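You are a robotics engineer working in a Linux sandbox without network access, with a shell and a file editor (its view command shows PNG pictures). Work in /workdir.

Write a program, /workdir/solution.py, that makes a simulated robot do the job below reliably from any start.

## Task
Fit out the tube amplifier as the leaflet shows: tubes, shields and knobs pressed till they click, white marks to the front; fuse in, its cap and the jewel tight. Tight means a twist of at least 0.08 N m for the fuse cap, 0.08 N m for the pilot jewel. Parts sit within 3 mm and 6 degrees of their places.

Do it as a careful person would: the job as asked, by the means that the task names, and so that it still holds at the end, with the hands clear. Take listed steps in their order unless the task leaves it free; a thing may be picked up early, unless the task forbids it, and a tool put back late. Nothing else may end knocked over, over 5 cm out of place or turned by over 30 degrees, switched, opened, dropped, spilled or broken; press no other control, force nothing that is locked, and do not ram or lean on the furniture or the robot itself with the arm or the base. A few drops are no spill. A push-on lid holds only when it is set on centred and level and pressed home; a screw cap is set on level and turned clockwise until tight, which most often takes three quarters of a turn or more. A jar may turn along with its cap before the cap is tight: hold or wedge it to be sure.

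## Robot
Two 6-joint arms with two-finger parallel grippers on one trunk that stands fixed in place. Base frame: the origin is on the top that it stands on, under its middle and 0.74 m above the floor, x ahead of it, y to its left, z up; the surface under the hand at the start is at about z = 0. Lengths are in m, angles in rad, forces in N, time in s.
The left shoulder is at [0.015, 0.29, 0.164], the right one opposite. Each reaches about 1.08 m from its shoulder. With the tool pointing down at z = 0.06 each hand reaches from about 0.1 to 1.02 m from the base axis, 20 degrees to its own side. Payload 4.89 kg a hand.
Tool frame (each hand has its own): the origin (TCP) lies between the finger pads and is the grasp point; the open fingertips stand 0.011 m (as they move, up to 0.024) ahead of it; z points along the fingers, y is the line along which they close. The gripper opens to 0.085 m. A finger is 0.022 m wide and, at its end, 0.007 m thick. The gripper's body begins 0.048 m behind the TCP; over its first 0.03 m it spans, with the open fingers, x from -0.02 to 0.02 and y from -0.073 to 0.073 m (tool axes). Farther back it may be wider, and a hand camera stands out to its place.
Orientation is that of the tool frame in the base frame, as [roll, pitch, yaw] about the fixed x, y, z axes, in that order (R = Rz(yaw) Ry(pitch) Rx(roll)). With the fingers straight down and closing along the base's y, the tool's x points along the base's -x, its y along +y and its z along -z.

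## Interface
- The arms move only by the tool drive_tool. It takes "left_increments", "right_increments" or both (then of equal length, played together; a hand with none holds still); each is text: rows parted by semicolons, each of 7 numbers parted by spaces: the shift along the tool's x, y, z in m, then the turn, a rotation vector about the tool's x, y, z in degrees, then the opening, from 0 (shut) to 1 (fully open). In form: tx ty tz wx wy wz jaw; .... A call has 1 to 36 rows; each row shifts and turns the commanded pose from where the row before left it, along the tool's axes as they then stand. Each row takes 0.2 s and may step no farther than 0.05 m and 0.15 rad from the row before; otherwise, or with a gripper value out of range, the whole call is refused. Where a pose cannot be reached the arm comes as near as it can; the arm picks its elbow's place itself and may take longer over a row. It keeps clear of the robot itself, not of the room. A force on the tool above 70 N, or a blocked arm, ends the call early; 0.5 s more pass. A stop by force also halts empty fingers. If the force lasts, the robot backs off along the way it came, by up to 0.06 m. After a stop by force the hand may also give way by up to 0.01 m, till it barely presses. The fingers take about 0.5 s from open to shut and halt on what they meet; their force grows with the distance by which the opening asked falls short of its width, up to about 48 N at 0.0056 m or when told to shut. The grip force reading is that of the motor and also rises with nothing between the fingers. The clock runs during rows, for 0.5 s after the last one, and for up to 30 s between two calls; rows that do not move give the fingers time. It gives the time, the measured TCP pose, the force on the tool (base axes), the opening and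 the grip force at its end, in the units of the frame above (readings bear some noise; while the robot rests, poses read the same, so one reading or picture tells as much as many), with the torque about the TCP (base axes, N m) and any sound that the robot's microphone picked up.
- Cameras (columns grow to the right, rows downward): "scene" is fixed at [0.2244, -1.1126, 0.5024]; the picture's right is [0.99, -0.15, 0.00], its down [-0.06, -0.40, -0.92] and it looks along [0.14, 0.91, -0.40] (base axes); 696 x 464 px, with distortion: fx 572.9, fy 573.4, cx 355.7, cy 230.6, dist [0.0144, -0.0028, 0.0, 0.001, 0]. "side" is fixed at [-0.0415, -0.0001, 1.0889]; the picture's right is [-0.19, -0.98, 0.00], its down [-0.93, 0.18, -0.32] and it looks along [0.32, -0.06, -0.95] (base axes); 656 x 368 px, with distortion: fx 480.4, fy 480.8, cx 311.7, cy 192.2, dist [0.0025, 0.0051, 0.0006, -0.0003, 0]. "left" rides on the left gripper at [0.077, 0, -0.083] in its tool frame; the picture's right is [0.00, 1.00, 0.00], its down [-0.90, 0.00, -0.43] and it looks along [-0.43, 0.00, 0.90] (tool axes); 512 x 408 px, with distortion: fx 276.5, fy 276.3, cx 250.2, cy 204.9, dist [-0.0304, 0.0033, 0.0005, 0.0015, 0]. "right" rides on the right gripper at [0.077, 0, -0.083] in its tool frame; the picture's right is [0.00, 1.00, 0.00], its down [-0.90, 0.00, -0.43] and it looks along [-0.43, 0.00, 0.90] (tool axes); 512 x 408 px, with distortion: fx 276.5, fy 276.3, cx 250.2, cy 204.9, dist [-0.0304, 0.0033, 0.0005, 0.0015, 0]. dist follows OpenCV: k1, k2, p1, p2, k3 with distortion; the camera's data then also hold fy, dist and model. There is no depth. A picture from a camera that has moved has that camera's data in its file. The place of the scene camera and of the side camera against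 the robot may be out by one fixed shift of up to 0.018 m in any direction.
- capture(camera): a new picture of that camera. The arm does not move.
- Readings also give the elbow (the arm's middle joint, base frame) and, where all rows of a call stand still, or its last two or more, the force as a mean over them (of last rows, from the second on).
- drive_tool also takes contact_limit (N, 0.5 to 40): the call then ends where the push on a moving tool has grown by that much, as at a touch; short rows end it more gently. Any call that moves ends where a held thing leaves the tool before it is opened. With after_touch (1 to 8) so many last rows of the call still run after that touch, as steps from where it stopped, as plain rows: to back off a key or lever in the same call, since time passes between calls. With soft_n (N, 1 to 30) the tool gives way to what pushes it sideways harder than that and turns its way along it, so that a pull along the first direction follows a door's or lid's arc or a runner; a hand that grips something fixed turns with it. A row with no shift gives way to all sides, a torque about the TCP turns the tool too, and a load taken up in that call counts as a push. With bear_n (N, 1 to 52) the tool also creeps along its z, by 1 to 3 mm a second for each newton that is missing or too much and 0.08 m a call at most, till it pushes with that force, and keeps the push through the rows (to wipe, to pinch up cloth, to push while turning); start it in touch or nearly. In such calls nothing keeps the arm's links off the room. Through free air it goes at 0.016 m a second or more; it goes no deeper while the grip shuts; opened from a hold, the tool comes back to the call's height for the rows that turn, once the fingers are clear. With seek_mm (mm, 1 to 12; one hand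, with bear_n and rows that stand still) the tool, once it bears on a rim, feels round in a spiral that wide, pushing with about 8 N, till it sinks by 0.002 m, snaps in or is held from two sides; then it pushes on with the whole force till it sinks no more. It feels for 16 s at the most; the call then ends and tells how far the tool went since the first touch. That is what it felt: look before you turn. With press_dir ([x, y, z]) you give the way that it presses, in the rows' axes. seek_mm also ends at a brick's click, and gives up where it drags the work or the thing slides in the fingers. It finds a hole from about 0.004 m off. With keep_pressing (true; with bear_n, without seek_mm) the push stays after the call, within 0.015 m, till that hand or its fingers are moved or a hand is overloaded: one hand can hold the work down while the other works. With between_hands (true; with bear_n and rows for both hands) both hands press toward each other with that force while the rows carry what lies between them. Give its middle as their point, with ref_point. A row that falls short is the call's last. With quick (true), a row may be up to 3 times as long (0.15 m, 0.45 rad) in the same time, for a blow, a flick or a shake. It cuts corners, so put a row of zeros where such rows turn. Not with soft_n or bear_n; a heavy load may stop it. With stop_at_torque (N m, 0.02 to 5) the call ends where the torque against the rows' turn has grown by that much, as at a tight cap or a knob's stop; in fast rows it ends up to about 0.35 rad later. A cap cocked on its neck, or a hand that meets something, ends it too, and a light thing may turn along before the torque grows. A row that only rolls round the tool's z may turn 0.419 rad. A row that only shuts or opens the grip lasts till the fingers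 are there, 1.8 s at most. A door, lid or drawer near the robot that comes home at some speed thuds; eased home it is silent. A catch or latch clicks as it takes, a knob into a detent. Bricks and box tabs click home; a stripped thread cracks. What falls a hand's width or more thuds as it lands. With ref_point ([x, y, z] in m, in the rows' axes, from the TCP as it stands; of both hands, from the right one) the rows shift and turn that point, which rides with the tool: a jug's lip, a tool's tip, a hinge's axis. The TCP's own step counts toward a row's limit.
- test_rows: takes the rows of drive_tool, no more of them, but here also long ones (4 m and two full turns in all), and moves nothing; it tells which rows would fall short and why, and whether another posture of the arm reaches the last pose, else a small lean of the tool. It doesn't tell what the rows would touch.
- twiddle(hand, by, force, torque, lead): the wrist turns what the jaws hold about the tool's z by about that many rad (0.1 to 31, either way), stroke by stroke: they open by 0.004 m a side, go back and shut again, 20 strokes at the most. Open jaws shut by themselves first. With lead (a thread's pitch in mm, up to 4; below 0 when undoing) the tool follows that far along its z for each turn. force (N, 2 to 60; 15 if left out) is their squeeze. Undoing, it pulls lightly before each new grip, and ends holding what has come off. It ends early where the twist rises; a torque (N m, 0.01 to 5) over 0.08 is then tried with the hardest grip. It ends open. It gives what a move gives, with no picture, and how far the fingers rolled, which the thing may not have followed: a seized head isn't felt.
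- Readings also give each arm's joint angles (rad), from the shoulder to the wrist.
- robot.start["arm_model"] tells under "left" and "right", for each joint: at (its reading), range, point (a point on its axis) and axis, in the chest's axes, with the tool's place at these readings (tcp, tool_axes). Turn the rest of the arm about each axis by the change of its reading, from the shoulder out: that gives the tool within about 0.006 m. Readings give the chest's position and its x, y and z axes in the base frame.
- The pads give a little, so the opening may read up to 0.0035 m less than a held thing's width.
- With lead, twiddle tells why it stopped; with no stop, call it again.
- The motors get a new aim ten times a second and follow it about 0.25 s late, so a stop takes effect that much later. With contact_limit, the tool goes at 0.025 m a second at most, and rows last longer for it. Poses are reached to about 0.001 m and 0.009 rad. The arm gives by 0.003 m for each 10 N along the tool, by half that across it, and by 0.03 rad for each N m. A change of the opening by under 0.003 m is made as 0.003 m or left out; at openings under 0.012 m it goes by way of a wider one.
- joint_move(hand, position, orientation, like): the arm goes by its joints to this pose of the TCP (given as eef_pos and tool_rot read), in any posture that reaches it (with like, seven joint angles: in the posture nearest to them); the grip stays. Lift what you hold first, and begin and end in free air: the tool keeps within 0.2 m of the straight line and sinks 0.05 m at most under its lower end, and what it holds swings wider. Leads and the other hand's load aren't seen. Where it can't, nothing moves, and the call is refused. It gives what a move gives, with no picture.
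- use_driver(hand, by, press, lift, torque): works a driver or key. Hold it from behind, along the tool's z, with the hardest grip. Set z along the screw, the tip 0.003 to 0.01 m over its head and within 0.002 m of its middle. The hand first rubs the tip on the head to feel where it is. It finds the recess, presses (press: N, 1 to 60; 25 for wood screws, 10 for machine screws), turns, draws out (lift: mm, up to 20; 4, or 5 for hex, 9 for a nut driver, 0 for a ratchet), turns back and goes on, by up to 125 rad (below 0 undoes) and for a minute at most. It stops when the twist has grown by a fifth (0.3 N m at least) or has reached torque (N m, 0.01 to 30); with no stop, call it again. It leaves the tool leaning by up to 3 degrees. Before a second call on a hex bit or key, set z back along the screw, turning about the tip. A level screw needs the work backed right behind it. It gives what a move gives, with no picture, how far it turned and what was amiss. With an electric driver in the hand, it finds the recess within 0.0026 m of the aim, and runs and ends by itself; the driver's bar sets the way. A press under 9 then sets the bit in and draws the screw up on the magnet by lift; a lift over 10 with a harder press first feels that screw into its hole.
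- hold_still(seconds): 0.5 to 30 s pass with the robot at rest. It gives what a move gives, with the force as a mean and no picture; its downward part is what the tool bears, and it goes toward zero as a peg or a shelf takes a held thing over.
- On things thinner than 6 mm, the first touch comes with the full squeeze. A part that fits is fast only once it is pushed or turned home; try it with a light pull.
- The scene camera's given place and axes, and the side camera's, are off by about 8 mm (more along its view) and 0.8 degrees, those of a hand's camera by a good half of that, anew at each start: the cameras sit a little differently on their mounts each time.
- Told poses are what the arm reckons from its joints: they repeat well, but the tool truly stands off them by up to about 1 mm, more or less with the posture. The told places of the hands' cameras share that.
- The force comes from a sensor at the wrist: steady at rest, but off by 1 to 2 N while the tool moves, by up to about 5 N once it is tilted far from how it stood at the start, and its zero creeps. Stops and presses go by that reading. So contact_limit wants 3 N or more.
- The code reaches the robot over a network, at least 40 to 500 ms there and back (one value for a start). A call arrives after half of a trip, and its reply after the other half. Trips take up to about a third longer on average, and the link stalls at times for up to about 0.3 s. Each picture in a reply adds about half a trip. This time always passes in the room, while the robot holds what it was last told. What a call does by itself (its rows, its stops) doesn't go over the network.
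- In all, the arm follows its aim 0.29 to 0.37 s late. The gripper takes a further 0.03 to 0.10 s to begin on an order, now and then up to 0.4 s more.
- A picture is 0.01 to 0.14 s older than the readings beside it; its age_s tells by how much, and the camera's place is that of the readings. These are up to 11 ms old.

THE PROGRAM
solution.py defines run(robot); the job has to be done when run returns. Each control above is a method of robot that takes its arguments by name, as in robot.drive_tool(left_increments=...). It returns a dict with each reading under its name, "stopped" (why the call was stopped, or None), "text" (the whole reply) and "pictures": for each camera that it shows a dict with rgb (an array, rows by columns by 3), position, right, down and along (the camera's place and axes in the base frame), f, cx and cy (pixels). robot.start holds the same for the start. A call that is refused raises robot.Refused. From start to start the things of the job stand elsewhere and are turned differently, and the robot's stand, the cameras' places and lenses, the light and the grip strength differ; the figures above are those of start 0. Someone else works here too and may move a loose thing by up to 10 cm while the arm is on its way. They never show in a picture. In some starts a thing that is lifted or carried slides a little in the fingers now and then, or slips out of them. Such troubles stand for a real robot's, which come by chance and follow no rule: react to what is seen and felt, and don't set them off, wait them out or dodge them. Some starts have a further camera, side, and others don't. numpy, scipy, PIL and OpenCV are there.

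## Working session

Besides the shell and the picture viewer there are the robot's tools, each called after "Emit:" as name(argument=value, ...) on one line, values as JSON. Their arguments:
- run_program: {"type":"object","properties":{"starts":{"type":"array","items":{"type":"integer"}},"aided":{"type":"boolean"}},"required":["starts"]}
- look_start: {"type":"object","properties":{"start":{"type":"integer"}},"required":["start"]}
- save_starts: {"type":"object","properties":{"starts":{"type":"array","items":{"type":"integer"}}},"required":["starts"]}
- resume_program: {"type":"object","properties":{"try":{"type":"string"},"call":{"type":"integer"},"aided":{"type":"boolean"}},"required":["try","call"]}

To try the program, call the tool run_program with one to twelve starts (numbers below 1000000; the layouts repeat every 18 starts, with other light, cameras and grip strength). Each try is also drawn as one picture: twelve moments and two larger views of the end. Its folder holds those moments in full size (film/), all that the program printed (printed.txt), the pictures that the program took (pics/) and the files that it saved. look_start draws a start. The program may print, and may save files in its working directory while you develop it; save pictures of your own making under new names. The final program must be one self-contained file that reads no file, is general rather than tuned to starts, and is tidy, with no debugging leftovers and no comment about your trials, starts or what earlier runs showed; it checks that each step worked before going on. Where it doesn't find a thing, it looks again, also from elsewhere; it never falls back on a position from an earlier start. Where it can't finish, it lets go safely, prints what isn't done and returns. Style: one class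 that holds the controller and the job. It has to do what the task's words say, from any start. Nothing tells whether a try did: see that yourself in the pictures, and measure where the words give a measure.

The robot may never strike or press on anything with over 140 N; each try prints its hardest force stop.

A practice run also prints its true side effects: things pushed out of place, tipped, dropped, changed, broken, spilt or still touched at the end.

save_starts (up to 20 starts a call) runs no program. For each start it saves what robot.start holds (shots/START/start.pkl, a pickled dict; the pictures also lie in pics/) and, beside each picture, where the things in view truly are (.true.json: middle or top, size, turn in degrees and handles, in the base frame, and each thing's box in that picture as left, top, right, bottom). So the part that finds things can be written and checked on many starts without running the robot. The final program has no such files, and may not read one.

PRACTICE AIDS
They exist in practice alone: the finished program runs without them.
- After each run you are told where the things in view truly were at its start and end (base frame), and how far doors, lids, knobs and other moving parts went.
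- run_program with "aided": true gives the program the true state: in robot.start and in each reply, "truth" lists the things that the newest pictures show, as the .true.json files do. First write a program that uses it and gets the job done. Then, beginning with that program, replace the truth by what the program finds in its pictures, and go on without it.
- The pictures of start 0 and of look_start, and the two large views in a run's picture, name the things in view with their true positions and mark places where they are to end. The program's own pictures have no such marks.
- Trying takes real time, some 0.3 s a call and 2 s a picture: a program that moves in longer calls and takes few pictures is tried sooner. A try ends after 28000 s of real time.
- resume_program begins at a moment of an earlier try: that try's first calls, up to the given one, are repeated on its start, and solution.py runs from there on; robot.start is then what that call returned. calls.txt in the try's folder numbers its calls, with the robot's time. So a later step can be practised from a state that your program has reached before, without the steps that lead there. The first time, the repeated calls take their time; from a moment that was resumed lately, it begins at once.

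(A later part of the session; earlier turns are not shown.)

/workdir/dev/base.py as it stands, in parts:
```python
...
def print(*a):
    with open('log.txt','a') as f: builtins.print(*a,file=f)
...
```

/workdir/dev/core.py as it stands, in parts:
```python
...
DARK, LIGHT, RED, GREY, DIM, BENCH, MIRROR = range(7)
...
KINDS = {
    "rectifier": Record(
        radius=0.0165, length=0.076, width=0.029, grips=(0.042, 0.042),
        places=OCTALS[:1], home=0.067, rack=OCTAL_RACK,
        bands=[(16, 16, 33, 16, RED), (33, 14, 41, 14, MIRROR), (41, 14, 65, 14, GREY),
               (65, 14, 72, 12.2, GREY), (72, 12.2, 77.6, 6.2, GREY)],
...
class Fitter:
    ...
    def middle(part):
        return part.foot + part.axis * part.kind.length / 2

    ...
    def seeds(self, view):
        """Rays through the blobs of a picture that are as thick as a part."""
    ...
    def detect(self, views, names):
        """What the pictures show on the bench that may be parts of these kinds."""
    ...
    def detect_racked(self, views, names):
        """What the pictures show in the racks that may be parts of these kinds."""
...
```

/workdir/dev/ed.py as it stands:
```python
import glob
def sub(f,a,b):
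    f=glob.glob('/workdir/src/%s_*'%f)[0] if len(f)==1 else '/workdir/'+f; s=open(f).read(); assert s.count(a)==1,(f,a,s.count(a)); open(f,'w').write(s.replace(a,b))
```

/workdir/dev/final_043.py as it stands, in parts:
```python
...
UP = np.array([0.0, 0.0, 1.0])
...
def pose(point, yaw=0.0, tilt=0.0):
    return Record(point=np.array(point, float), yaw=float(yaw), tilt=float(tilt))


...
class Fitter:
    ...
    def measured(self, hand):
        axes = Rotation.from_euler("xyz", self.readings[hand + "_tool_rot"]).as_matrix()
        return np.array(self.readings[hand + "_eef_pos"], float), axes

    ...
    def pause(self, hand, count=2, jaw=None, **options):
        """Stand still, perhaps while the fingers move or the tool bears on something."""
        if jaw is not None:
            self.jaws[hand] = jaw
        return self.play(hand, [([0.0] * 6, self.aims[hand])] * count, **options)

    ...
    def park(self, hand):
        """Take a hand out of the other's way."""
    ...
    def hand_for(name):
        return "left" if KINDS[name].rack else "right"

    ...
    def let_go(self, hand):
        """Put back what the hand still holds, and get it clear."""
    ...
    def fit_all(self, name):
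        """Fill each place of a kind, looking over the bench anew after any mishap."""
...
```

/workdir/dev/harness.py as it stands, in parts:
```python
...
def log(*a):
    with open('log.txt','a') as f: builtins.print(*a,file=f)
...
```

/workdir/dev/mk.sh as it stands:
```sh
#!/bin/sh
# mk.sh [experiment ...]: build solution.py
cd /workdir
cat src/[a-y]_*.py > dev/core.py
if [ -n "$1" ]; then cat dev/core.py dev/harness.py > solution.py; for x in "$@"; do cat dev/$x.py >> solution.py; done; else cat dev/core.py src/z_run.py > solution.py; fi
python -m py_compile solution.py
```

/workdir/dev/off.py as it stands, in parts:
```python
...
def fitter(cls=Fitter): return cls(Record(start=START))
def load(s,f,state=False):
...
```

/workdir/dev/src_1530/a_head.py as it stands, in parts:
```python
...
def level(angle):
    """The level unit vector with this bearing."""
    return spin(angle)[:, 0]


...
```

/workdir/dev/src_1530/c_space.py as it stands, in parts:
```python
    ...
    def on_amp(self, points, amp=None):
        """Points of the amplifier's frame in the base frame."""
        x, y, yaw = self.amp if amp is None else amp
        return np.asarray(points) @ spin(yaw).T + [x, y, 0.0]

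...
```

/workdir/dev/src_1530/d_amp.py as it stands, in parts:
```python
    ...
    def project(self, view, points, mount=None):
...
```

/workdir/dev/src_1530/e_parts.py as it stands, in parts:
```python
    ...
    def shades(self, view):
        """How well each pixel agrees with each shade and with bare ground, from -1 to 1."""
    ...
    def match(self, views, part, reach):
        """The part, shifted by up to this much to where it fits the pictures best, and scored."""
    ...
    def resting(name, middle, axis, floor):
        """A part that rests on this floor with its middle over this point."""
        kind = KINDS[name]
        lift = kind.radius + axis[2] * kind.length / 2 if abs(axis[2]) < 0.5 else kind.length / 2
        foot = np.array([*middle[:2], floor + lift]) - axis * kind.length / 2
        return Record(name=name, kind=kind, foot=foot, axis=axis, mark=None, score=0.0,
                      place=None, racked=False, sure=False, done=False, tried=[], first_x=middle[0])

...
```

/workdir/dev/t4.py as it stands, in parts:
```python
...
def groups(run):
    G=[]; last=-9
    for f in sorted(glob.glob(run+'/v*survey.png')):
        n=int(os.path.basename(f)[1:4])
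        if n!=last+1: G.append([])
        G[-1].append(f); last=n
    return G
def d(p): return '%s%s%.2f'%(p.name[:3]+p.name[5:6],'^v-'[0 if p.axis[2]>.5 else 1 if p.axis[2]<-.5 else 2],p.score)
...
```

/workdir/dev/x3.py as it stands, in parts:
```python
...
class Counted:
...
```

View /tmp/m.png

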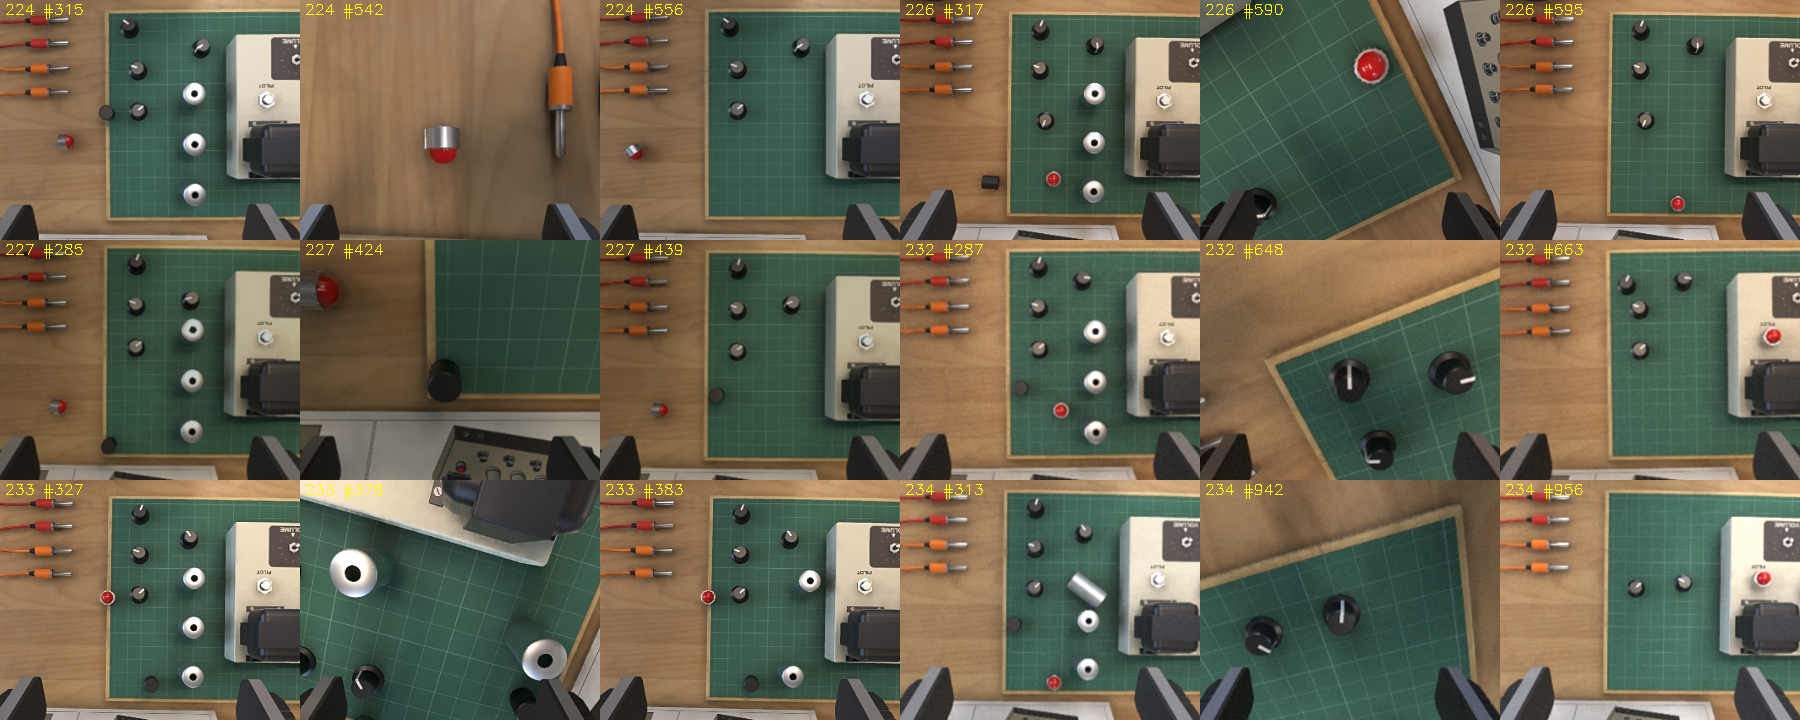

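```bash
cd /workdir; grep -l "" runs/0[2-4]*/log.txt | xargs grep -H "TROUBLE" | grep -i "slip\|left the\|leaves\|held" | grep -v "it was dropped" | cut -c1-190; echo; grep -H "slip\|left the" runs/0[34]*/printed.txt | cut -c1-200; cat dev/x3.py; cat dev/x6.py
```

```text
runs/028_start64/log.txt:1324.4 #771 TROUBLE RuntimeError('a move was stopped: stopped in row 10 (right hand): the held thing left the tool; the commanded pose is now the measured one') ['  
runs/032_start76/log.txt: 471.7 #348 TROUBLE RuntimeError('a move was stopped: stopped in row 4 (left hand): the held thing left the tool; the commanded pose is now the measured one') ['    
runs/032_start85/log.txt:1707.7 #1249 TROUBLE RuntimeError('a move was stopped: stopped in row 17 (right hand): the held thing left the tool; the commanded pose is now the measured one') [' 
runs/035_start101/log.txt: 637.1 #416 TROUBLE RuntimeError('the fingers missed the fuse cap') ["    r=super().pick(h,p,g); s.L(' picked',r,'open',s.opening(h),'foot',(s.held[h].foot*1000).ro
runs/035_start105/log.txt: 596.7 #393 TROUBLE RuntimeError('a move was stopped: stopped in row 5 (right hand): the held thing left the tool; the commanded pose is now the measured one') ['  
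runs/035_start92/log.txt: 424.4 #306 TROUBLE RuntimeError('the fingers missed the shield') ["    r=super().pick(h,p,g); s.L(' picked',r,'open',s.opening(h),'foot',(s.held[h].foot*1000).round
runs/035_start96/log.txt: 412.3 #283 TROUBLE RuntimeError('the fingers missed the shield') ["    r=super().pick(h,p,g); s.L(' picked',r,'open',s.opening(h),'foot',(s.held[h].foot*1000).round
runs/035_start99/log.txt:1305.1 #854 TROUBLE RuntimeError('the fingers missed the knob') ["    r=super().pick(h,p,g); s.L(' picked',r,'open',s.opening(h),'foot',(s.held[h].foot*1000).round(1
runs/039_start203/log.txt: 442.5 #296 TROUBLE RuntimeError('the fingers missed the shield') ["    r=super().pick(h,p,g); s.L(' picked',r,'open',s.opening(h),'foot',(s.held[h].foot*1000).roun
runs/041_start142/log.txt:1868.0 #954 TROUBLE RuntimeError('the fingers missed the knob') ["    r=super().pick(h,p,g); s.L(' picked',r,'open',s.opening(h),'foot',(s.held[h].foot*1000).round(
runs/041_start142/log.txt:2088.1 #1054 TROUBLE RuntimeError('the fingers missed the knob') ["    r=super().pick(h,p,g); s.L(' picked',r,'open',s.opening(h),'foot',(s.held[h].foot*1000).round
runs/041_start142/log.txt:2301.7 #1151 TROUBLE RuntimeError('the fingers missed the knob') ["    r=super().pick(h,p,g); s.L(' picked',r,'open',s.opening(h),'foot',(s.held[h].foot*1000).round
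runs/041_start142/log.txt:2512.9 #1248 TROUBLE RuntimeError('the fingers missed the knob') ["    r=super().pick(h,p,g); s.L(' picked',r,'open',s.opening(h),'foot',(s.held[h].foot*1000).round
runs/041_start147/log.txt: 635.5 #421 TROUBLE RuntimeError('the fingers missed the shield') ["    r=super().pick(h,p,g); s.L(' picked',r,'open',s.opening(h),'foot',(s.held[h].foot*1000).roun
runs/041_start147/log.txt: 907.9 #566 TROUBLE RuntimeError('the fingers missed the shield') ["    r=super().pick(h,p,g); s.L(' picked',r,'open',s.opening(h),'foot',(s.held[h].foot*1000).roun
runs/041_start147/log.txt:1109.3 #681 TROUBLE RuntimeError('the fingers missed the shield') ["    r=super().pick(h,p,g); s.L(' picked',r,'open',s.opening(h),'foot',(s.held[h].foot*1000).roun
runs/041_start147/log.txt:1334.2 #796 TROUBLE RuntimeError('the fingers missed the shield') ["    r=super().pick(h,p,g); s.L(' picked',r,'open',s.opening(h),'foot',(s.held[h].foot*1000).roun
runs/041_start147/log.txt:1560.4 #912 TROUBLE RuntimeError('the fingers missed the shield') ["    r=super().pick(h,p,g); s.L(' picked',r,'open',s.opening(h),'foot',(s.held[h].foot*1000).roun
runs/041_start147/log.txt:1790.7 #1028 TROUBLE RuntimeError('the fingers missed the shield') ["    r=super().pick(h,p,g); s.L(' picked',r,'open',s.opening(h),'foot',(s.held[h].foot*1000).rou
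runs/041_start147/log.txt:2107.6 #1200 TROUBLE RuntimeError('the fingers missed the jewel') ["    r=super().pick(h,p,g); s.L(' picked',r,'open',s.opening(h),'foot',(s.held[h].foot*1000).roun
runs/041_start148/log.txt:1610.7 #842 TROUBLE RuntimeError('the fingers missed the knob') ["    r=super().pick(h,p,g); s.L(' picked',r,'open',s.opening(h),'foot',(s.held[h].foot*1000).round(
runs/041_start148/log.txt:1832.7 #950 TROUBLE RuntimeError('the fingers missed the knob') ["    r=super().pick(h,p,g); s.L(' picked',r,'open',s.opening(h),'foot',(s.held[h].foot*1000).round(
runs/041_start148/log.txt:2084.8 #1070 TROUBLE RuntimeError('the fingers missed the knob') ["    r=super().pick(h,p,g); s.L(' picked',r,'open',s.opening(h),'foot',(s.held[h].foot*1000).round
runs/041_start148/log.txt:2316.1 #1178 TROUBLE RuntimeError('the fingers missed the knob') ["    r=super().pick(h,p,g); s.L(' picked',r,'open',s.opening(h),'foot',(s.held[h].foot*1000).round
runs/041_start148/log.txt:2559.7 #1298 TROUBLE RuntimeError('the fingers missed the knob') ["    r=super().pick(h,p,g); s.L(' picked',r,'open',s.opening(h),'foot',(s.held[h].foot*1000).round
runs/041_start149/log.txt:1260.2 #790 TROUBLE RuntimeError('a move was stopped: stopped in row 4 (right hand): the held thing left the tool; the commanded pose is now the measured one') ['  
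runs/041_start151/log.txt:3096.7 #1660 TROUBLE RuntimeError('a move was stopped: stopped in row 4 (right hand): the held thing left the tool; the commanded pose is now the measured one') [' 
runs/042_start154/log.txt:2841.6 #1546 TROUBLE RuntimeError('the fingers missed the knob') ["    r=super().pick(h,p,g); s.L(' picked',r,'open',s.opening(h),'foot',(s.held[h].foot*1000).round
runs/042_start154/log.txt:3060.2 #1660 TROUBLE RuntimeError('the fingers missed the knob') ["    r=super().pick(h,p,g); s.L(' picked',r,'open',s.opening(h),'foot',(s.held[h].foot*1000).round
runs/042_start154/log.txt:3503.8 #1912 TROUBLE RuntimeError('the fingers missed the knob') ["    r=super().pick(h,p,g); s.L(' picked',r,'open',s.opening(h),'foot',(s.held[h].foot*1000).round
runs/042_start154/log.txt:3731.5 #2027 TROUBLE RuntimeError('the fingers missed the knob') ["    r=super().pick(h,p,g); s.L(' picked',r,'open',s.opening(h),'foot',(s.held[h].foot*1000).round
runs/042_start154/log.txt:4099.4 #2224 TROUBLE RuntimeError('a move was stopped: stopped in row 7 (right hand): the held thing left the tool; the commanded pose is now the measured one') [' 
runs/042_start154/log.txt:4099.4 #2224 TROUBLE GAVE UP knob a move was stopped: stopped in row 7 (right hand): the held thing left the tool; the commanded pose is now the measured one
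runs/042_start156/log.txt: 959.1 #656 TROUBLE RuntimeError('the fingers missed the jewel') ["    r=super().pick(h,p,g); s.L(' picked',r,'open',s.opening(h),'foot',(s.held[h].foot*1000).round
runs/042_start157/log.txt: 866.7 #559 TROUBLE RuntimeError('the fingers missed the jewel') ["    r=super().pick(h,p,g); s.L(' picked',r,'open',s.opening(h),'foot',(s.held[h].foot*1000).round
runs/042_start159/log.txt:1013.7 #642 TROUBLE RuntimeError('the fingers missed the fuse cap') ["    r=super().pick(h,p,g); s.L(' picked',r,'open',s.opening(h),'foot',(s.held[h].foot*1000).ro
runs/042_start163/log.txt: 421.6 #281 TROUBLE RuntimeError('the fingers missed the shield') ["    r=super().pick(h,p,g); s.L(' picked',r,'open',s.opening(h),'foot',(s.held[h].foot*1000).roun

runs/032_start76/printed.txt:Looking again, since a move was stopped: stopped in row 4 (left hand): the held thing left the tool; the commanded pose is now the measured one.
runs/032_start85/printed.txt:Looking again, since a move was stopped: stopped in row 17 (right hand): the held thing left the tool; the commanded pose is now the measured one.
runs/035_start105/printed.txt:Looking again, since a move was stopped: stopped in row 5 (right hand): the held thing left the tool; the commanded pose is now the measured one.
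runs/040_start216/printed.txt:Looking again, since a move was stopped: stopped in row 11 (right hand): the held thing left the tool; the commanded pose is now the measured one.
runs/041_start149/printed.txt:Looking again, since a move was stopped: stopped in row 4 (right hand): the held thing left the tool; the commanded pose is now the measured one.
runs/041_start151/printed.txt:Looking again, since a move was stopped: stopped in row 4 (right hand): the held thing left the tool; the commanded pose is now the measured one.
def desc(p): return '%s foot%s ax%s mark %s sc %.2f'%(p.name,(p.foot*1000).round(1),p.axis.round(2),None if p.mark is None else round(float(wrap(p.mark)),1),p.score)
def ps(g): return None if g is None else '%s y%.0f t%.0f'%((g.point*1000).round(1),wrap(g.yaw),g.tilt)
np.set_printoptions(suppress=True,linewidth=200)
class Job(Dev):
    TAGS=('survey','find_mark','find_posture','pick','insert','align','calibrate')
    def L(s,*a): log('%6.1f #%d'%(s.t(),s.robot.n),*a)
    def tr(s,p):
        T=[t for t in s.readings.get('truth') or [] if t['name']==NAMES[p.name]]
        if not T: return ''
        m=s.middle(p); t=min(T,key=lambda t:np.linalg.norm(m-t['centre']))
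        return '| truth d%s mark %.0f T%d'%(((m-t['centre'])*1000).round(1),wrap(t['yaw']-90),t['tilt'])
    def survey(s,h,**k):
        s.tag='survey'; super().survey(h,**k); s.L('survey',h,'amp',s.amp.round(4))
        for p in s.parts:
            if p.place is None and s.hand_for(p.name)==h: log('      ',desc(p))
    def calibrate(s,h): s.tag='cal'; k=s.keep; s.keep=False; super().calibrate(h); s.keep=k
    def examine(s,h,p):
        s.tag='exam'
        try: super().examine(h,p)
        finally: s.L(' examined',desc(p),s.tr(p))
    def read_end(s,v,p): e=super().read_end(v,p); s.L('   end v%d %.2f cos %.2f'%(v.n,e,(s.eye(v)[0]-p.foot)@p.axis/np.linalg.norm(s.eye(v)[0]-p.foot))); return e
    def read_mark(s,v,p): m=super().read_mark(v,p); s.L('   mark v%d %s %.1f/%.2f'%(v.n,s.tag,wrap(m[0]),m[1]),s.tr(p) if hasattr(p,'name') else ''); return m
    def plan(s,h,p,place):
        c=time.process_time(); n=s.robot.n; g,aim=super().plan(h,p,place); s.L(' plan',p.name,place,ps(g),aim,'cpu %.1f calls %d'%(time.process_time()-c,s.robot.n-n)); return g,aim
    def adopt(s,p,fits):
        r=super().adopt(p,fits)
        if s.tag=='pick' or not r: s.L('   seen' if r else '   NOT SEEN v%d %.2f'%(s.n,max([f.score for f in fits],default=0)),desc(p),s.tr(p))
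        return r
    def last_look(s,h,p,g): s.tag='pick'; return super().last_look(h,p,g)
    def pick(s,h,p,g):
        r=super().pick(h,p,g); s.L(' picked',r,'open',s.opening(h),'foot',(s.held[h].foot*1000).round(1)); return r
    def set_down(s,h,g): s.L(' set down',ps(g)); super().set_down(h,g)
    def insert(s,h,place,g): s.tag='insert'; s.L(' insert',ps(g)); super().insert(h,place,g)
    def track_amp(s,h,v):
        a=s.amp.copy(); n=s.n; super().track_amp(h,v); d=s.amp-a
        if s.n>n or np.hypot(*d[:2])>.001: s.L('   amp moved',(d[:2]*1000).round(1),d[2].round(2),'extra views',s.n-n)
    def align(s,h,p): s.tag='align'; super().align(h,p)
    def feel(s,h,g):
        r=super().feel(h,g)
        if r or s.held[h]: s.L('   feel',r,((s.measured(h)[0]-g.point)*1000).round(1),'F',s.force(h))
        return r
    def play(s,h,rows,**o):
        r=super().play(h,rows,**o)
        s.strokes=getattr(s,'strokes',0)+1 if o.get('bear_n')==4 else getattr(s,'strokes',0)*('contact_limit' not in o)
        if o.get('bear_n')==4 and not r and s.strokes>1 and abs(s.twist(h))<.06 and np.abs(s.force(h)).max()<12: return r
        if 'bear_n' in o or 'stop_at_torque' in o or (r and 'contact_limit' not in o):
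            s.L('   ',{k:v for k,v in o.items() if k!='press_dir'},(s.measured(h)[0]*1000).round(1),'y%.1f'%wrap(s.where(h).yaw),'F',s.force(h),'Tz',s.twist(h),(r or '')[-70:],'CLICK' if s.clicked() else '')
        return r
    def tighten(s,h,l,z): y=s.where(h).yaw; r=super().tighten(h,l,z); s.L('   tighten',r,'strokes',s.strokes,'zero',z,'Tz',s.twist(h),'turn %.1f'%wrap(y-s.where(h).yaw)); return r
    def note(s,reply):
        for l in reply['text'].splitlines():
            if 'heard' in l and 'snap' not in l: s.L('   !!',l)
        return super().note(reply)
    def fit(s,h,p,place):
        s.L('FIT',desc(p),place)
        pickle.dump({k:v for k,v in vars(s).items() if k not in('robot','readings')},open('state%04d.pkl'%s.robot.n,'wb'))
        try: r=super().fit(h,p,place)
        except Exception as e: s.L('TROUBLE',repr(e),traceback.format_exc().splitlines()[-7:-1:2]); raise
        s.L('DONE' if r else 'NOT FAST',p.name); return r
class Counted:
    def __init__(s,r): s.r=r; s.n=0; s.start=r.start; s.Refused=r.Refused
    def __getattr__(s,k):
        def f(**a): s.n+=1; return getattr(s.r,k)(**a)
        return f
def verdict(s):
    if 'truth' not in s.robot.start: return
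    s.keep=False; s.view_from('right',s.on_amp([0,0,0]),.54,0,25)
    T={(t['name'],*t['centre']):t for t in s.readings.get('truth') or []}
    ch=[t for t in T.values() if 'chassis' in t['name']] or [dict(centre=[*s.amp[:2].round(4),0],yaw=round(s.amp[2]-90,1))]
    a=np.array(ch[0]['centre'])*[1,1,0]; out=[]; Z={'rectifier':.105,'power tube':.113,'preamp tube':.096,'shield':.102,'fuse':.09,'fuse cap':.098,'jewel':.08,'knob':.079}
    for n,k in KINDS.items():
        for pl in k.places:
            ts=[t for t in T.values() if t['name']==NAMES[n]]; goal=a+spin(ch[0]['yaw']+90)@[*pl,Z[n]]
            t=min(ts,key=lambda t:np.linalg.norm(goal-t['centre']),default=None)
            if t is None or np.linalg.norm(goal-t['centre'])>.02: out.append('' if n in('preamp tube','fuse') and t is None else n[:4]+':?'); continue
            d=(t['centre']-goal)*1000; e=wrap(t['yaw']-ch[0]['yaw']) if k.mark else 0
            if np.abs(d).max()>1.6 or abs(d[2])>.6 or abs(e)>2.5 or t['tilt']>1: out.append('%s:%s/%d/T%d'%(n[:4],d.round(0),e,t['tilt']))
    s.L('VERDICT amp',ch[0]['centre'],ch[0]['yaw'],' '.join(filter(None,out)))
def run(robot):
    s=Job(Counted(robot))
    try: s.work()
    except Exception: log(traceback.format_exc()); raise
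    s.L('END cpu',round(time.process_time())); verdict(s)

def run(robot):
    s=Job(Counted(robot)); rng=np.random.default_rng(int(abs(robot.start['left_eef_pos'][1])*1e4))
    s.use('left'); s.find_amp('left')
    for h,names in (('left',['preamp tube','rectifier','power tube','preamp tube','fuse']),('right',['knob','shield','fuse cap','jewel','knob','knob'])):
        s.use(h); s.calibrate(h); s.survey(h)
        for n in names:
            try:
                p=max([p for p in s.parts if p.name==n],key=lambda p:p.foot[0]); 
                g=next(g for g,_ in s.grasps(h,p,s.obstacles(.004,p)) if s.can_go(h,s.approach(g)))
                s.pick(h,p,g)
                goal=s.carrying(s.held[h],s.on_amp([*p.kind.places[0],.16]),g.yaw,g.tilt)
                r=s.route(h,goal,0); top=r[0].point[2]; k=int(rng.integers(1,len(r)))//2+1
                s.move(h,r[:k]); at=s.measured(h)[0]; s.pause(h,4,jaw=SPAN); s.held[h]=None; s.parts=[q for q in s.parts if q is not p]
                s.L('dropped',n,'from',p.foot.round(3),'at',at.round(3))
            except Exception as e: s.L('TROUBLE',n,repr(e)); s.held[h]=None
        s.tag='fallen'
        for spot,d,yaw,tilt in LOOKOUTS[h]+[((0,0),.35,0,25),((0,0),.3,70,10)]:
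            s.view_from(h,s.on_amp([*spot,MAT]),d,s.amp[2]+yaw,tilt)
    s.park('right')
```

```bash
cd /workdir; cat dev/harness.py; cat dev/x4.py; cat dev/rs.py; cat dev/sm.sh
```

```text
import builtins, pickle, time, traceback
def log(*a):
    with open('log.txt','a') as f: builtins.print(*a,file=f)
NAMES={'rectifier':'rectifier tube','power tube':'power tube','preamp tube':'preamp tube','shield':'tube shield','fuse':'glass fuse','fuse cap':'fuse cap','jewel':'pilot jewel','knob':'amplifier knob'}
class Dev(Fitter):
    n=0; tag='v'; keep=True
    def view_of(s,hand,picture):
        v=super().view_of(hand,picture); s.n+=1; v.n=s.n
        if s.keep:
            pic=dict(picture); rgb=pic.pop('rgb'); name='v%03d_%s'%(s.n,s.tag); cv2.imwrite(name+'.png',rgb[...,::-1])
            h=s.held[hand]
            pickle.dump(dict(pic=pic,hand=hand,read={k:x for k,x in s.readings.items() if k not in('pictures','arm_model')},mounts=dict(s.mounts),amp=s.amp,
                hold=None if h is None else dict(name=h.part.name,foot=h.foot,axis=h.axis),
                parts=[{k:x for k,x in vars(p).items() if k!='kind'} for p in s.parts]),open(name+'.pkl','wb'))
        return v
    def t(s): return round(s.readings['time_s'],1)
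# run only some kinds
ONLY=('fuse','fuse cap','jewel','knob')
_fit_all=Job.fit_all
Job.fit_all=lambda s,name: _fit_all(s,name) if name in ONLY else None
"""rs.py run call: append the saved state to solution.py, for resume_program"""
import sys,base64,zlib
d=zlib.compress(open('/workdir/runs/%s/state%04d.pkl'%(sys.argv[1],int(sys.argv[2])),'rb').read())
open('/workdir/solution.py','a').write('''
def run(robot):
    import base64,zlib
    r=Counted(robot); r.n=%s
    s=Job.__new__(Job); vars(s).update(pickle.loads(zlib.decompress(base64.b64decode(%r)))); s.robot=r; s.readings=dict(robot.start)
    for p in s.parts: p.kind=KINDS[p.name]
    for h in SIDES: s.readings.update(r.r.hold_still(seconds=0.5)) if h+'_opening' not in s.readings else None
    try: s.work()
    except Exception: log(traceback.format_exc()); raise
    s.L('END cpu',round(time.process_time())); verdict(s)
'''%(sys.argv[2],base64.b64encode(d).decode()))
#!/bin/sh
# sm.sh NNN: the notable lines of a run's logs
for d in /workdir/runs/$1*; do echo "== $d"; grep -E "TROUBLE|!!|NOT FAST|tighten False|set down|END|VERDICT|Error|STOP|extra views [2-9]" $d/log.txt | cut -c1-${2:-130} | head -${3:-14}; done
```

```bash
cd /workdir; grep -n -B6 -A8 "held thing left" runs/032_start76/log.txt | cut -c1-200; ls runs | grep -v "^04" | cut -c1-3 | sort | uniq -c | tail -15 | tr '\n' ' '; for r in $(grep -l "dropped fuse from" runs/*/log.txt); do echo $r; grep "dropped" $r | head -5 | cut -c1-120; done | head -50
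```

```text
121- 442.3 #330    feel True [-0.3  0.   3.6] F [ 0.4 -0.2  0.8]
122- 444.2 #331     {'bear_n': 15} [357.    5.7 152.2] y0.0 F [-1.9 -1.1 16.5] Tz 0.01  CLICK
123- 445.3 #332 DONE shield
124- 452.4 #335 FIT fuse foot[244.  185.5  12. ] ax[0. 0. 1.] mark None sc 1.01 (-0.008, 0.132)
125- 452.4 #335  examined fuse foot[244.  185.5  12. ] ax[0. 0. 1.] mark None sc 1.01 | truth d[-1.   0.5  0. ] mark -180 T0
126- 452.4 #337  plan fuse (-0.008, 0.132) [244.  185.5  57.5] y0 t0 home cpu 0.3 calls 2
127: 471.7 #348     {} [243.7 187.   87.2] y0.1 F [-0.5  0.2  0. ] Tz 0.01 e held thing left the tool; the commanded pose is now the measured one CLICK
128: 471.7 #348 TROUBLE RuntimeError('a move was stopped: stopped in row 4 (left hand): the held thing left the tool; the commanded pose is now the measured one') ['    ~~~~~~~~~^^^^^^^^^^^^^^^^^^^^^^
129- 486.4 #360 survey left amp [ 0.3589 -0.0505  0.0345]
130-       fuse foot[243.8 184.4  12. ] ax[0. 0. 1.] mark None sc 1.00
131- 486.4 #360 FIT fuse foot[243.8 184.4  12. ] ax[0. 0. 1.] mark None sc 1.00 (-0.008, 0.132)
132- 486.4 #360  examined fuse foot[243.8 184.4  12. ] ax[0. 0. 1.] mark None sc 1.00 | truth d[-1.2 -0.6  0. ] mark 175 T0
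133- 486.4 #362  plan fuse (-0.008, 0.132) [243.8 184.4  57.5] y0 t0 home cpu 0.2 calls 2
134- 501.1 #372  picked True open 0.0063 foot [-0.4  0.  45.3]
135- 501.1 #373  insert [350.5  81.5 119.3] y0 t-0
136- 504.2 #376    amp moved [-0.   1.3] -0.01 extra views 0
      2 025       1 026       2 027       8 028       1 029       1 030       4 031      12 032       1 033       1 034      12 035       6 036       8 037      12 038       2 039 runs/031_start3/log.txt
  63.3 #39 dropped preamp tube from [0.391 0.236 0.012] at [0.378 0.184 0.198]
  84.5 #52 dropped rectifier from [0.261 0.306 0.014] at [0.326 0.207 0.213]
 105.5 #65 dropped power tube from [0.392 0.306 0.014] at [0.407 0.252 0.23 ]
 126.0 #78 dropped preamp tube from [0.326 0.236 0.012] at [0.329 0.212 0.199]
 146.9 #91 dropped fuse from [0.197 0.236 0.012] at [0.232 0.2   0.17 ]
runs/031_start4/log.txt
  49.8 #39 dropped preamp tube from [0.439 0.185 0.012] at [0.414 0.106 0.198]
  67.7 #52 dropped rectifier from [0.309 0.255 0.014] at [0.37  0.154 0.213]
  84.7 #65 dropped power tube from [0.438 0.255 0.014] at [0.453 0.16  0.23 ]
 114.3 #89 dropped fuse from [0.245 0.185 0.012] at [0.261 0.166 0.171]
 203.6 #146 dropped knob from [ 0.36  -0.351  0.012] at [ 0.404 -0.291  0.178]
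runs/031_start5/log.txt
  57.9 #39 dropped preamp tube from [0.388 0.235 0.012] at [0.354 0.13  0.199]
  77.1 #52 dropped rectifier from [0.259 0.306 0.014] at [0.334 0.18  0.214]
  95.4 #65 dropped power tube from [0.389 0.306 0.014] at [0.397 0.279 0.229]
 127.4 #89 dropped fuse from [0.195 0.236 0.012] at [0.212 0.218 0.171]
 243.9 #159 dropped shield from [ 0.425 -0.226  0.012] at [ 0.416 -0.202  0.203]
runs/031_start7/log.txt
  59.5 #39 dropped preamp tube from [0.391 0.236 0.012] at [0.368 0.157 0.199]
  78.8 #52 dropped rectifier from [0.261 0.307 0.014] at [0.28  0.284 0.214]
  97.7 #65 dropped power tube from [0.392 0.307 0.014] at [0.4  0.28 0.23]
 117.1 #78 dropped preamp tube from [0.327 0.237 0.012] at [0.33  0.212 0.198]
 137.3 #91 dropped fuse from [0.197 0.237 0.012] at [0.231 0.201 0.171]
```

```bash
cd /workdir/dev; cat > a.py <<'E'
from t4 import *
from PIL import Image
rows=[]
for run in sorted(glob.glob('../runs/031_*')):
    s=fitter(); fs=[f for f in sorted(glob.glob(run+'/v*fallen.png')) if pickle.load(open(f[:-4]+'.pkl','rb'))['hand']=='left']
    vs=[load(s,f,True) for f in fs]; s.parts=[]
    T=[t for v in vs for t in v.truth or [] if t['name']=='glass fuse']
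    if not T: print(run,'no truth'); continue
    t=T[-1]; c=np.array(t['centre']); print(run,((c-s.on_amp([0,0,0]))*1000).round(),t['tilt'],t['yaw'],end=' : '); tiles=[]
    for v in vs[:8]:
        px=s.project(v,c); s.shades(v)
        f=max((s.match([v],s.resting('fuse',c,level(a),c[2]-.003),.003) for a in range(0,180,15)),key=lambda f:f.score)
        x,y=px.astype(int); w=np.float32([[3,0,-3*(x-25)],[0,3,-3*(y-20)]])
        a=cv2.warpAffine(np.uint8(v.rgb),w,(150,120)); b=cv2.warpAffine(np.uint8(v.bench*255*v.known+(1-v.known)*128),w,(150,120))
        tiles.append(np.vstack([a,np.dstack([b]*3)])); print(round(f.score,2),end=' ')
    print(); tiles+=[tiles[0]*0]*(8-len(tiles)); rows.append(np.hstack(tiles))
Image.fromarray(np.vstack(rows)).save('/tmp/m.png')
E
rm -f /tmp/m.png; python a.py
```

```text
../runs/031_start3 [-95. 301.  15.] 90 -132.0 : 0.76 0.76 0.78 0.75 0.73 0.76 0.0 
../runs/031_start4 [-93. 231.  15.] 90 -16.0 : 0.73 0.61 0.72 0.59 0.66 0.64 0.0 
../runs/031_start5 [-104.  178.   15.] 90 74.0 : 0.7 0.75 0.75 0.78 0.76 0.0 0.0 
../runs/031_start7 [-82. 200.  28.] 0 -84.0 : 0.67 0.5 0.38 0.68 0.7 0.4 0.0 
```

View /tmp/m.png

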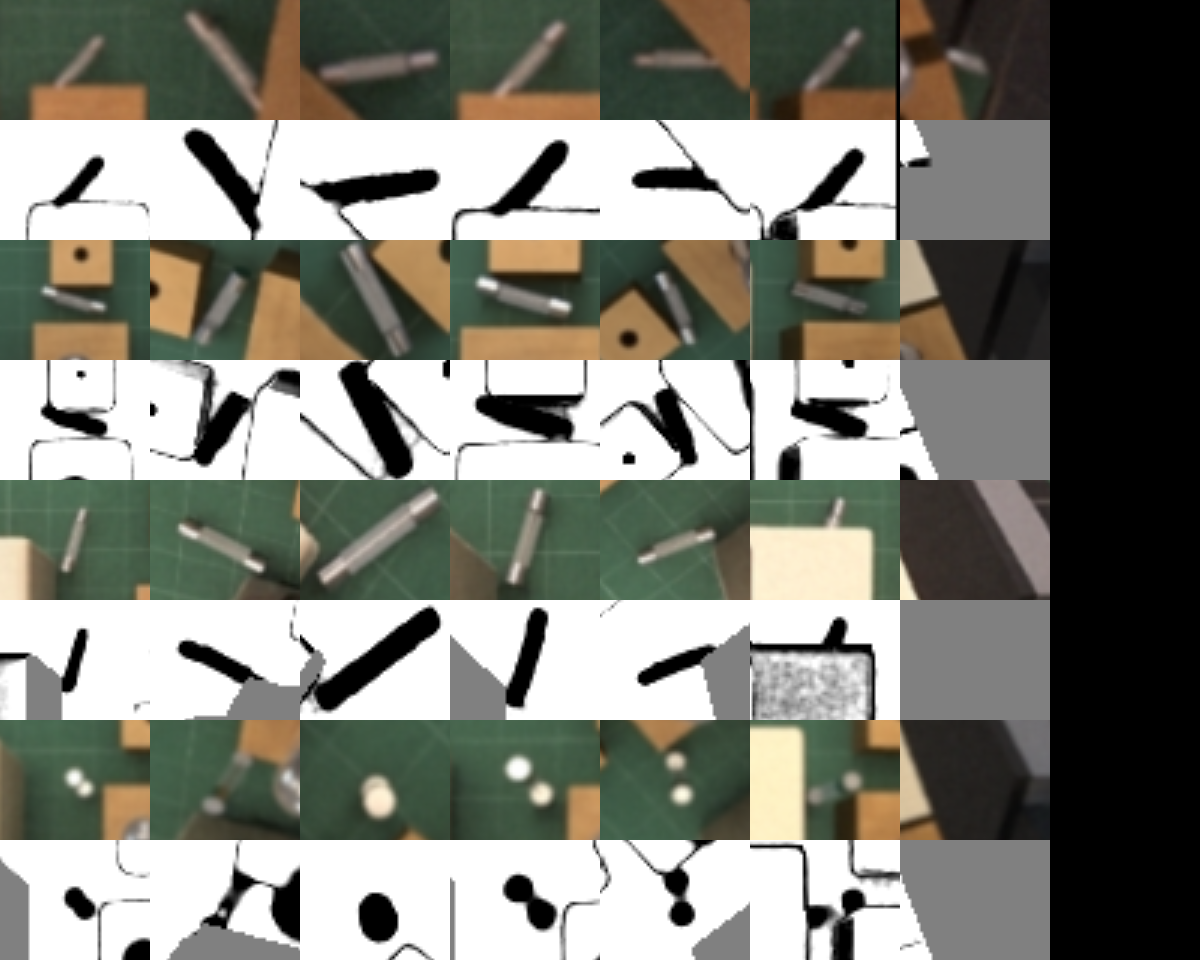

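```bash
cd /workdir/dev; cat > p.py <<'E'
import ed
ed.sub('a','''width=0.0065, grips=(0.021, 0.021),''','''width=0.0065, grips=(0.021, 0.013),''')
ed.sub('a','''bands=[(12, 3.2, 31.9, 3.2, MIRROR)''','''bands=[(0, 3.2, 31.9, 3.2, MIRROR)''')
ed.sub('e','''    def seeds(self, view):
        """Rays through the blobs of a picture that are as thick as a part."""
''','''    def seeds(self, view, names):
        """Rays through the blobs of a picture that are as thick as a part of these kinds."""
''')
ed.sub('e','''(depth > 0.005) & (depth < 0.022)''','''(depth > (0.002 if "fuse" in names else 0.005)) & (depth < 0.022)''')
ed.sub('e','''self.seeds(view):''','''self.seeds(view, names):''')
E
python p.py; cat ../src/[a-y]_*.py > core.py; cat > a.py <<'E'
from t4 import *
import time,importlib.util
sp=importlib.util.spec_from_file_location('old','final_043.py'); old=importlib.util.module_from_spec(sp); sp.loader.exec_module(old)
def fallen(run):
    s=fitter(); fs=[f for f in sorted(glob.glob(run+'/v*fallen.png')) if pickle.load(open(f[:-4]+'.pkl','rb'))['hand']=='left']
    vs=[load(s,f,True) for f in fs][:3]; s.parts=[]
    t=[t for v in vs for t in v.truth or [] if t['name']=='glass fuse'][-1]; c=time.process_time()
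    F=sorted(s.detect_racked(vs,['fuse'])+s.detect(vs,['fuse']),key=lambda p:-p.score)
    return run+' cpu%.0f '%(time.process_time()-c)+' '.join(d(p)+'R'*p.racked+'/%.0f'%(1000*np.linalg.norm(s.middle(p)-t['centre'])) for p in F[:9]+[p for p in F if p.racked])
def racked(run):
    g=groups(run)[0]; out=[]
    for B in (old.KINDS['fuse'].bands,[(0,3.2,31.9,3.2,MIRROR),(31.9,3.2,32,0,GREY)]):
        KINDS['fuse'].bands=B; s=fitter(); vs=[load(s,f,True) for f in g]; s.parts=[]; p=s.detect_racked(vs,['fuse'])[0]; out+=[p.score,*(p.foot-s.on_amp(p.kind.rack[0]))[:2]*1000]
    return out
if __name__=='__main__':
    P=Pool(2)
    for l in P.map(fallen,sorted(glob.glob('../runs/031_*'))): print(l)
    A=np.array(P.map(racked,sorted(glob.glob('../runs/04[12]_*')+glob.glob('../runs/035_*')))); np.set_printoptions(suppress=True)
    print(len(A)); print(A.min(0).round(2),A.mean(0).round(2),A.max(0).round(2),sep='\n')
E
timeout 560 python a.py
```

```text
../runs/031_start3 cpu4 fus-0.78/1 fus-0.78/1 fus-0.77/1 fus-0.77/1 fus-0.73/1 fus^0.63/189 fus^0.63/189 fus^0.54/86 fus^0.54/314 fus^0.16R/73
../runs/031_start4 cpu3 fus-0.76/1 fus-0.76/2 fus-0.76/1 fus-0.75/1 fus-0.75/2 fus-0.74/2 fus^0.60/99 fus-0.56/159 fus^0.56/49 fus^0.20R/24
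../runs/031_start5 cpu2 fus-0.76/1 fus-0.76/1 fus-0.75/1 fus-0.75/1 fus-0.75/1 fus-0.74/1 fus-0.74/1 fus^0.59/77 fus^0.56/458 fus^0.17R/54
../runs/031_start7 cpu4 fus^0.79/2 fus-0.75/127 fus-0.75/128 fus-0.74/133 fus-0.74/127 fus-0.74/133 fus-0.74/132 fus-0.74/127 fus-0.74/132 fus^0.14R/45
30
[ 0.85 -0.6  -1.5   0.86 -0.6  -1.5 ]
[ 1.02  0.73 -0.21  1.03  0.73 -0.21]
[1.08 2.1  0.6  1.09 2.1  0.6 ]
```

```bash
cd /workdir/dev; cat > p.py <<'E'
import ed
ed.sub('a','''(31.9, 3.2, 32, 0, GREY)],
        mark=None, hole=None, scores=(0.5, 0.85)),''','''(31.9, 3.2, 32, 0, GREY)],
        mark=None, hole=None, scores=(0.65, 0.85)),''')
E
python p.py; cat > x9.py <<'E'

class Drop(Job):
    armed=False; left=1
    def pick(s,h,p,g):
        r=super().pick(h,p,g); s.armed=p.name=='fuse' and s.left>0; return r
    def glide(s,h,poses,step=.04):
        if s.armed and s.held[h] is not None and len(poses)>2:
            s.left-=1; s.armed=False; k=int(s.rng.integers(1,max(2,len(poses)-1))); f=s.rng.random()
            mid=pose(poses[k-1].point*(1-f)+poses[k].point*f,poses[k].yaw,poses[k].tilt)
            super().glide(h,poses[:k]+[mid],step); at=s.measured(h)[0]; s.pause(h,2,jaw=.02); s.pause(h,2,jaw=0.)
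            s.L('!! dropped fuse at',((at-s.on_amp([0,0,0]))*1000).round()); raise RuntimeError('it was dropped')
        return super().glide(h,poses,step)
    def survey(s,h,**k):
        super().survey(h,**k)
        if s.mishaps: log('       !! truth',[(((t['centre']-s.on_amp([0,0,0]))*1000).round().astype(int).tolist(),t['tilt'],t['yaw']) for t in s.readings.get('truth') or [] if t['name']=='glass fuse'])
    def work(s):
        for name in ('rectifier','power tube','preamp tube','fuse'):
            s.keep=name=='fuse'
            try: s.fit_all(name)
            except RuntimeError as e: s.L('TROUBLE GAVE UP',name,e); s.let_go(s.hand_for(name))
        s.park('left')
def run(robot):
    s=Drop(Counted(robot)); s.rng=np.random.default_rng(int(abs(robot.start['left_eef_pos'][1])*1e4))
    try: s.work()
    except Exception: log(traceback.format_exc()); raise
    s.L('END')
E
sh mk.sh x3 x9
```

```text
(no output)
```

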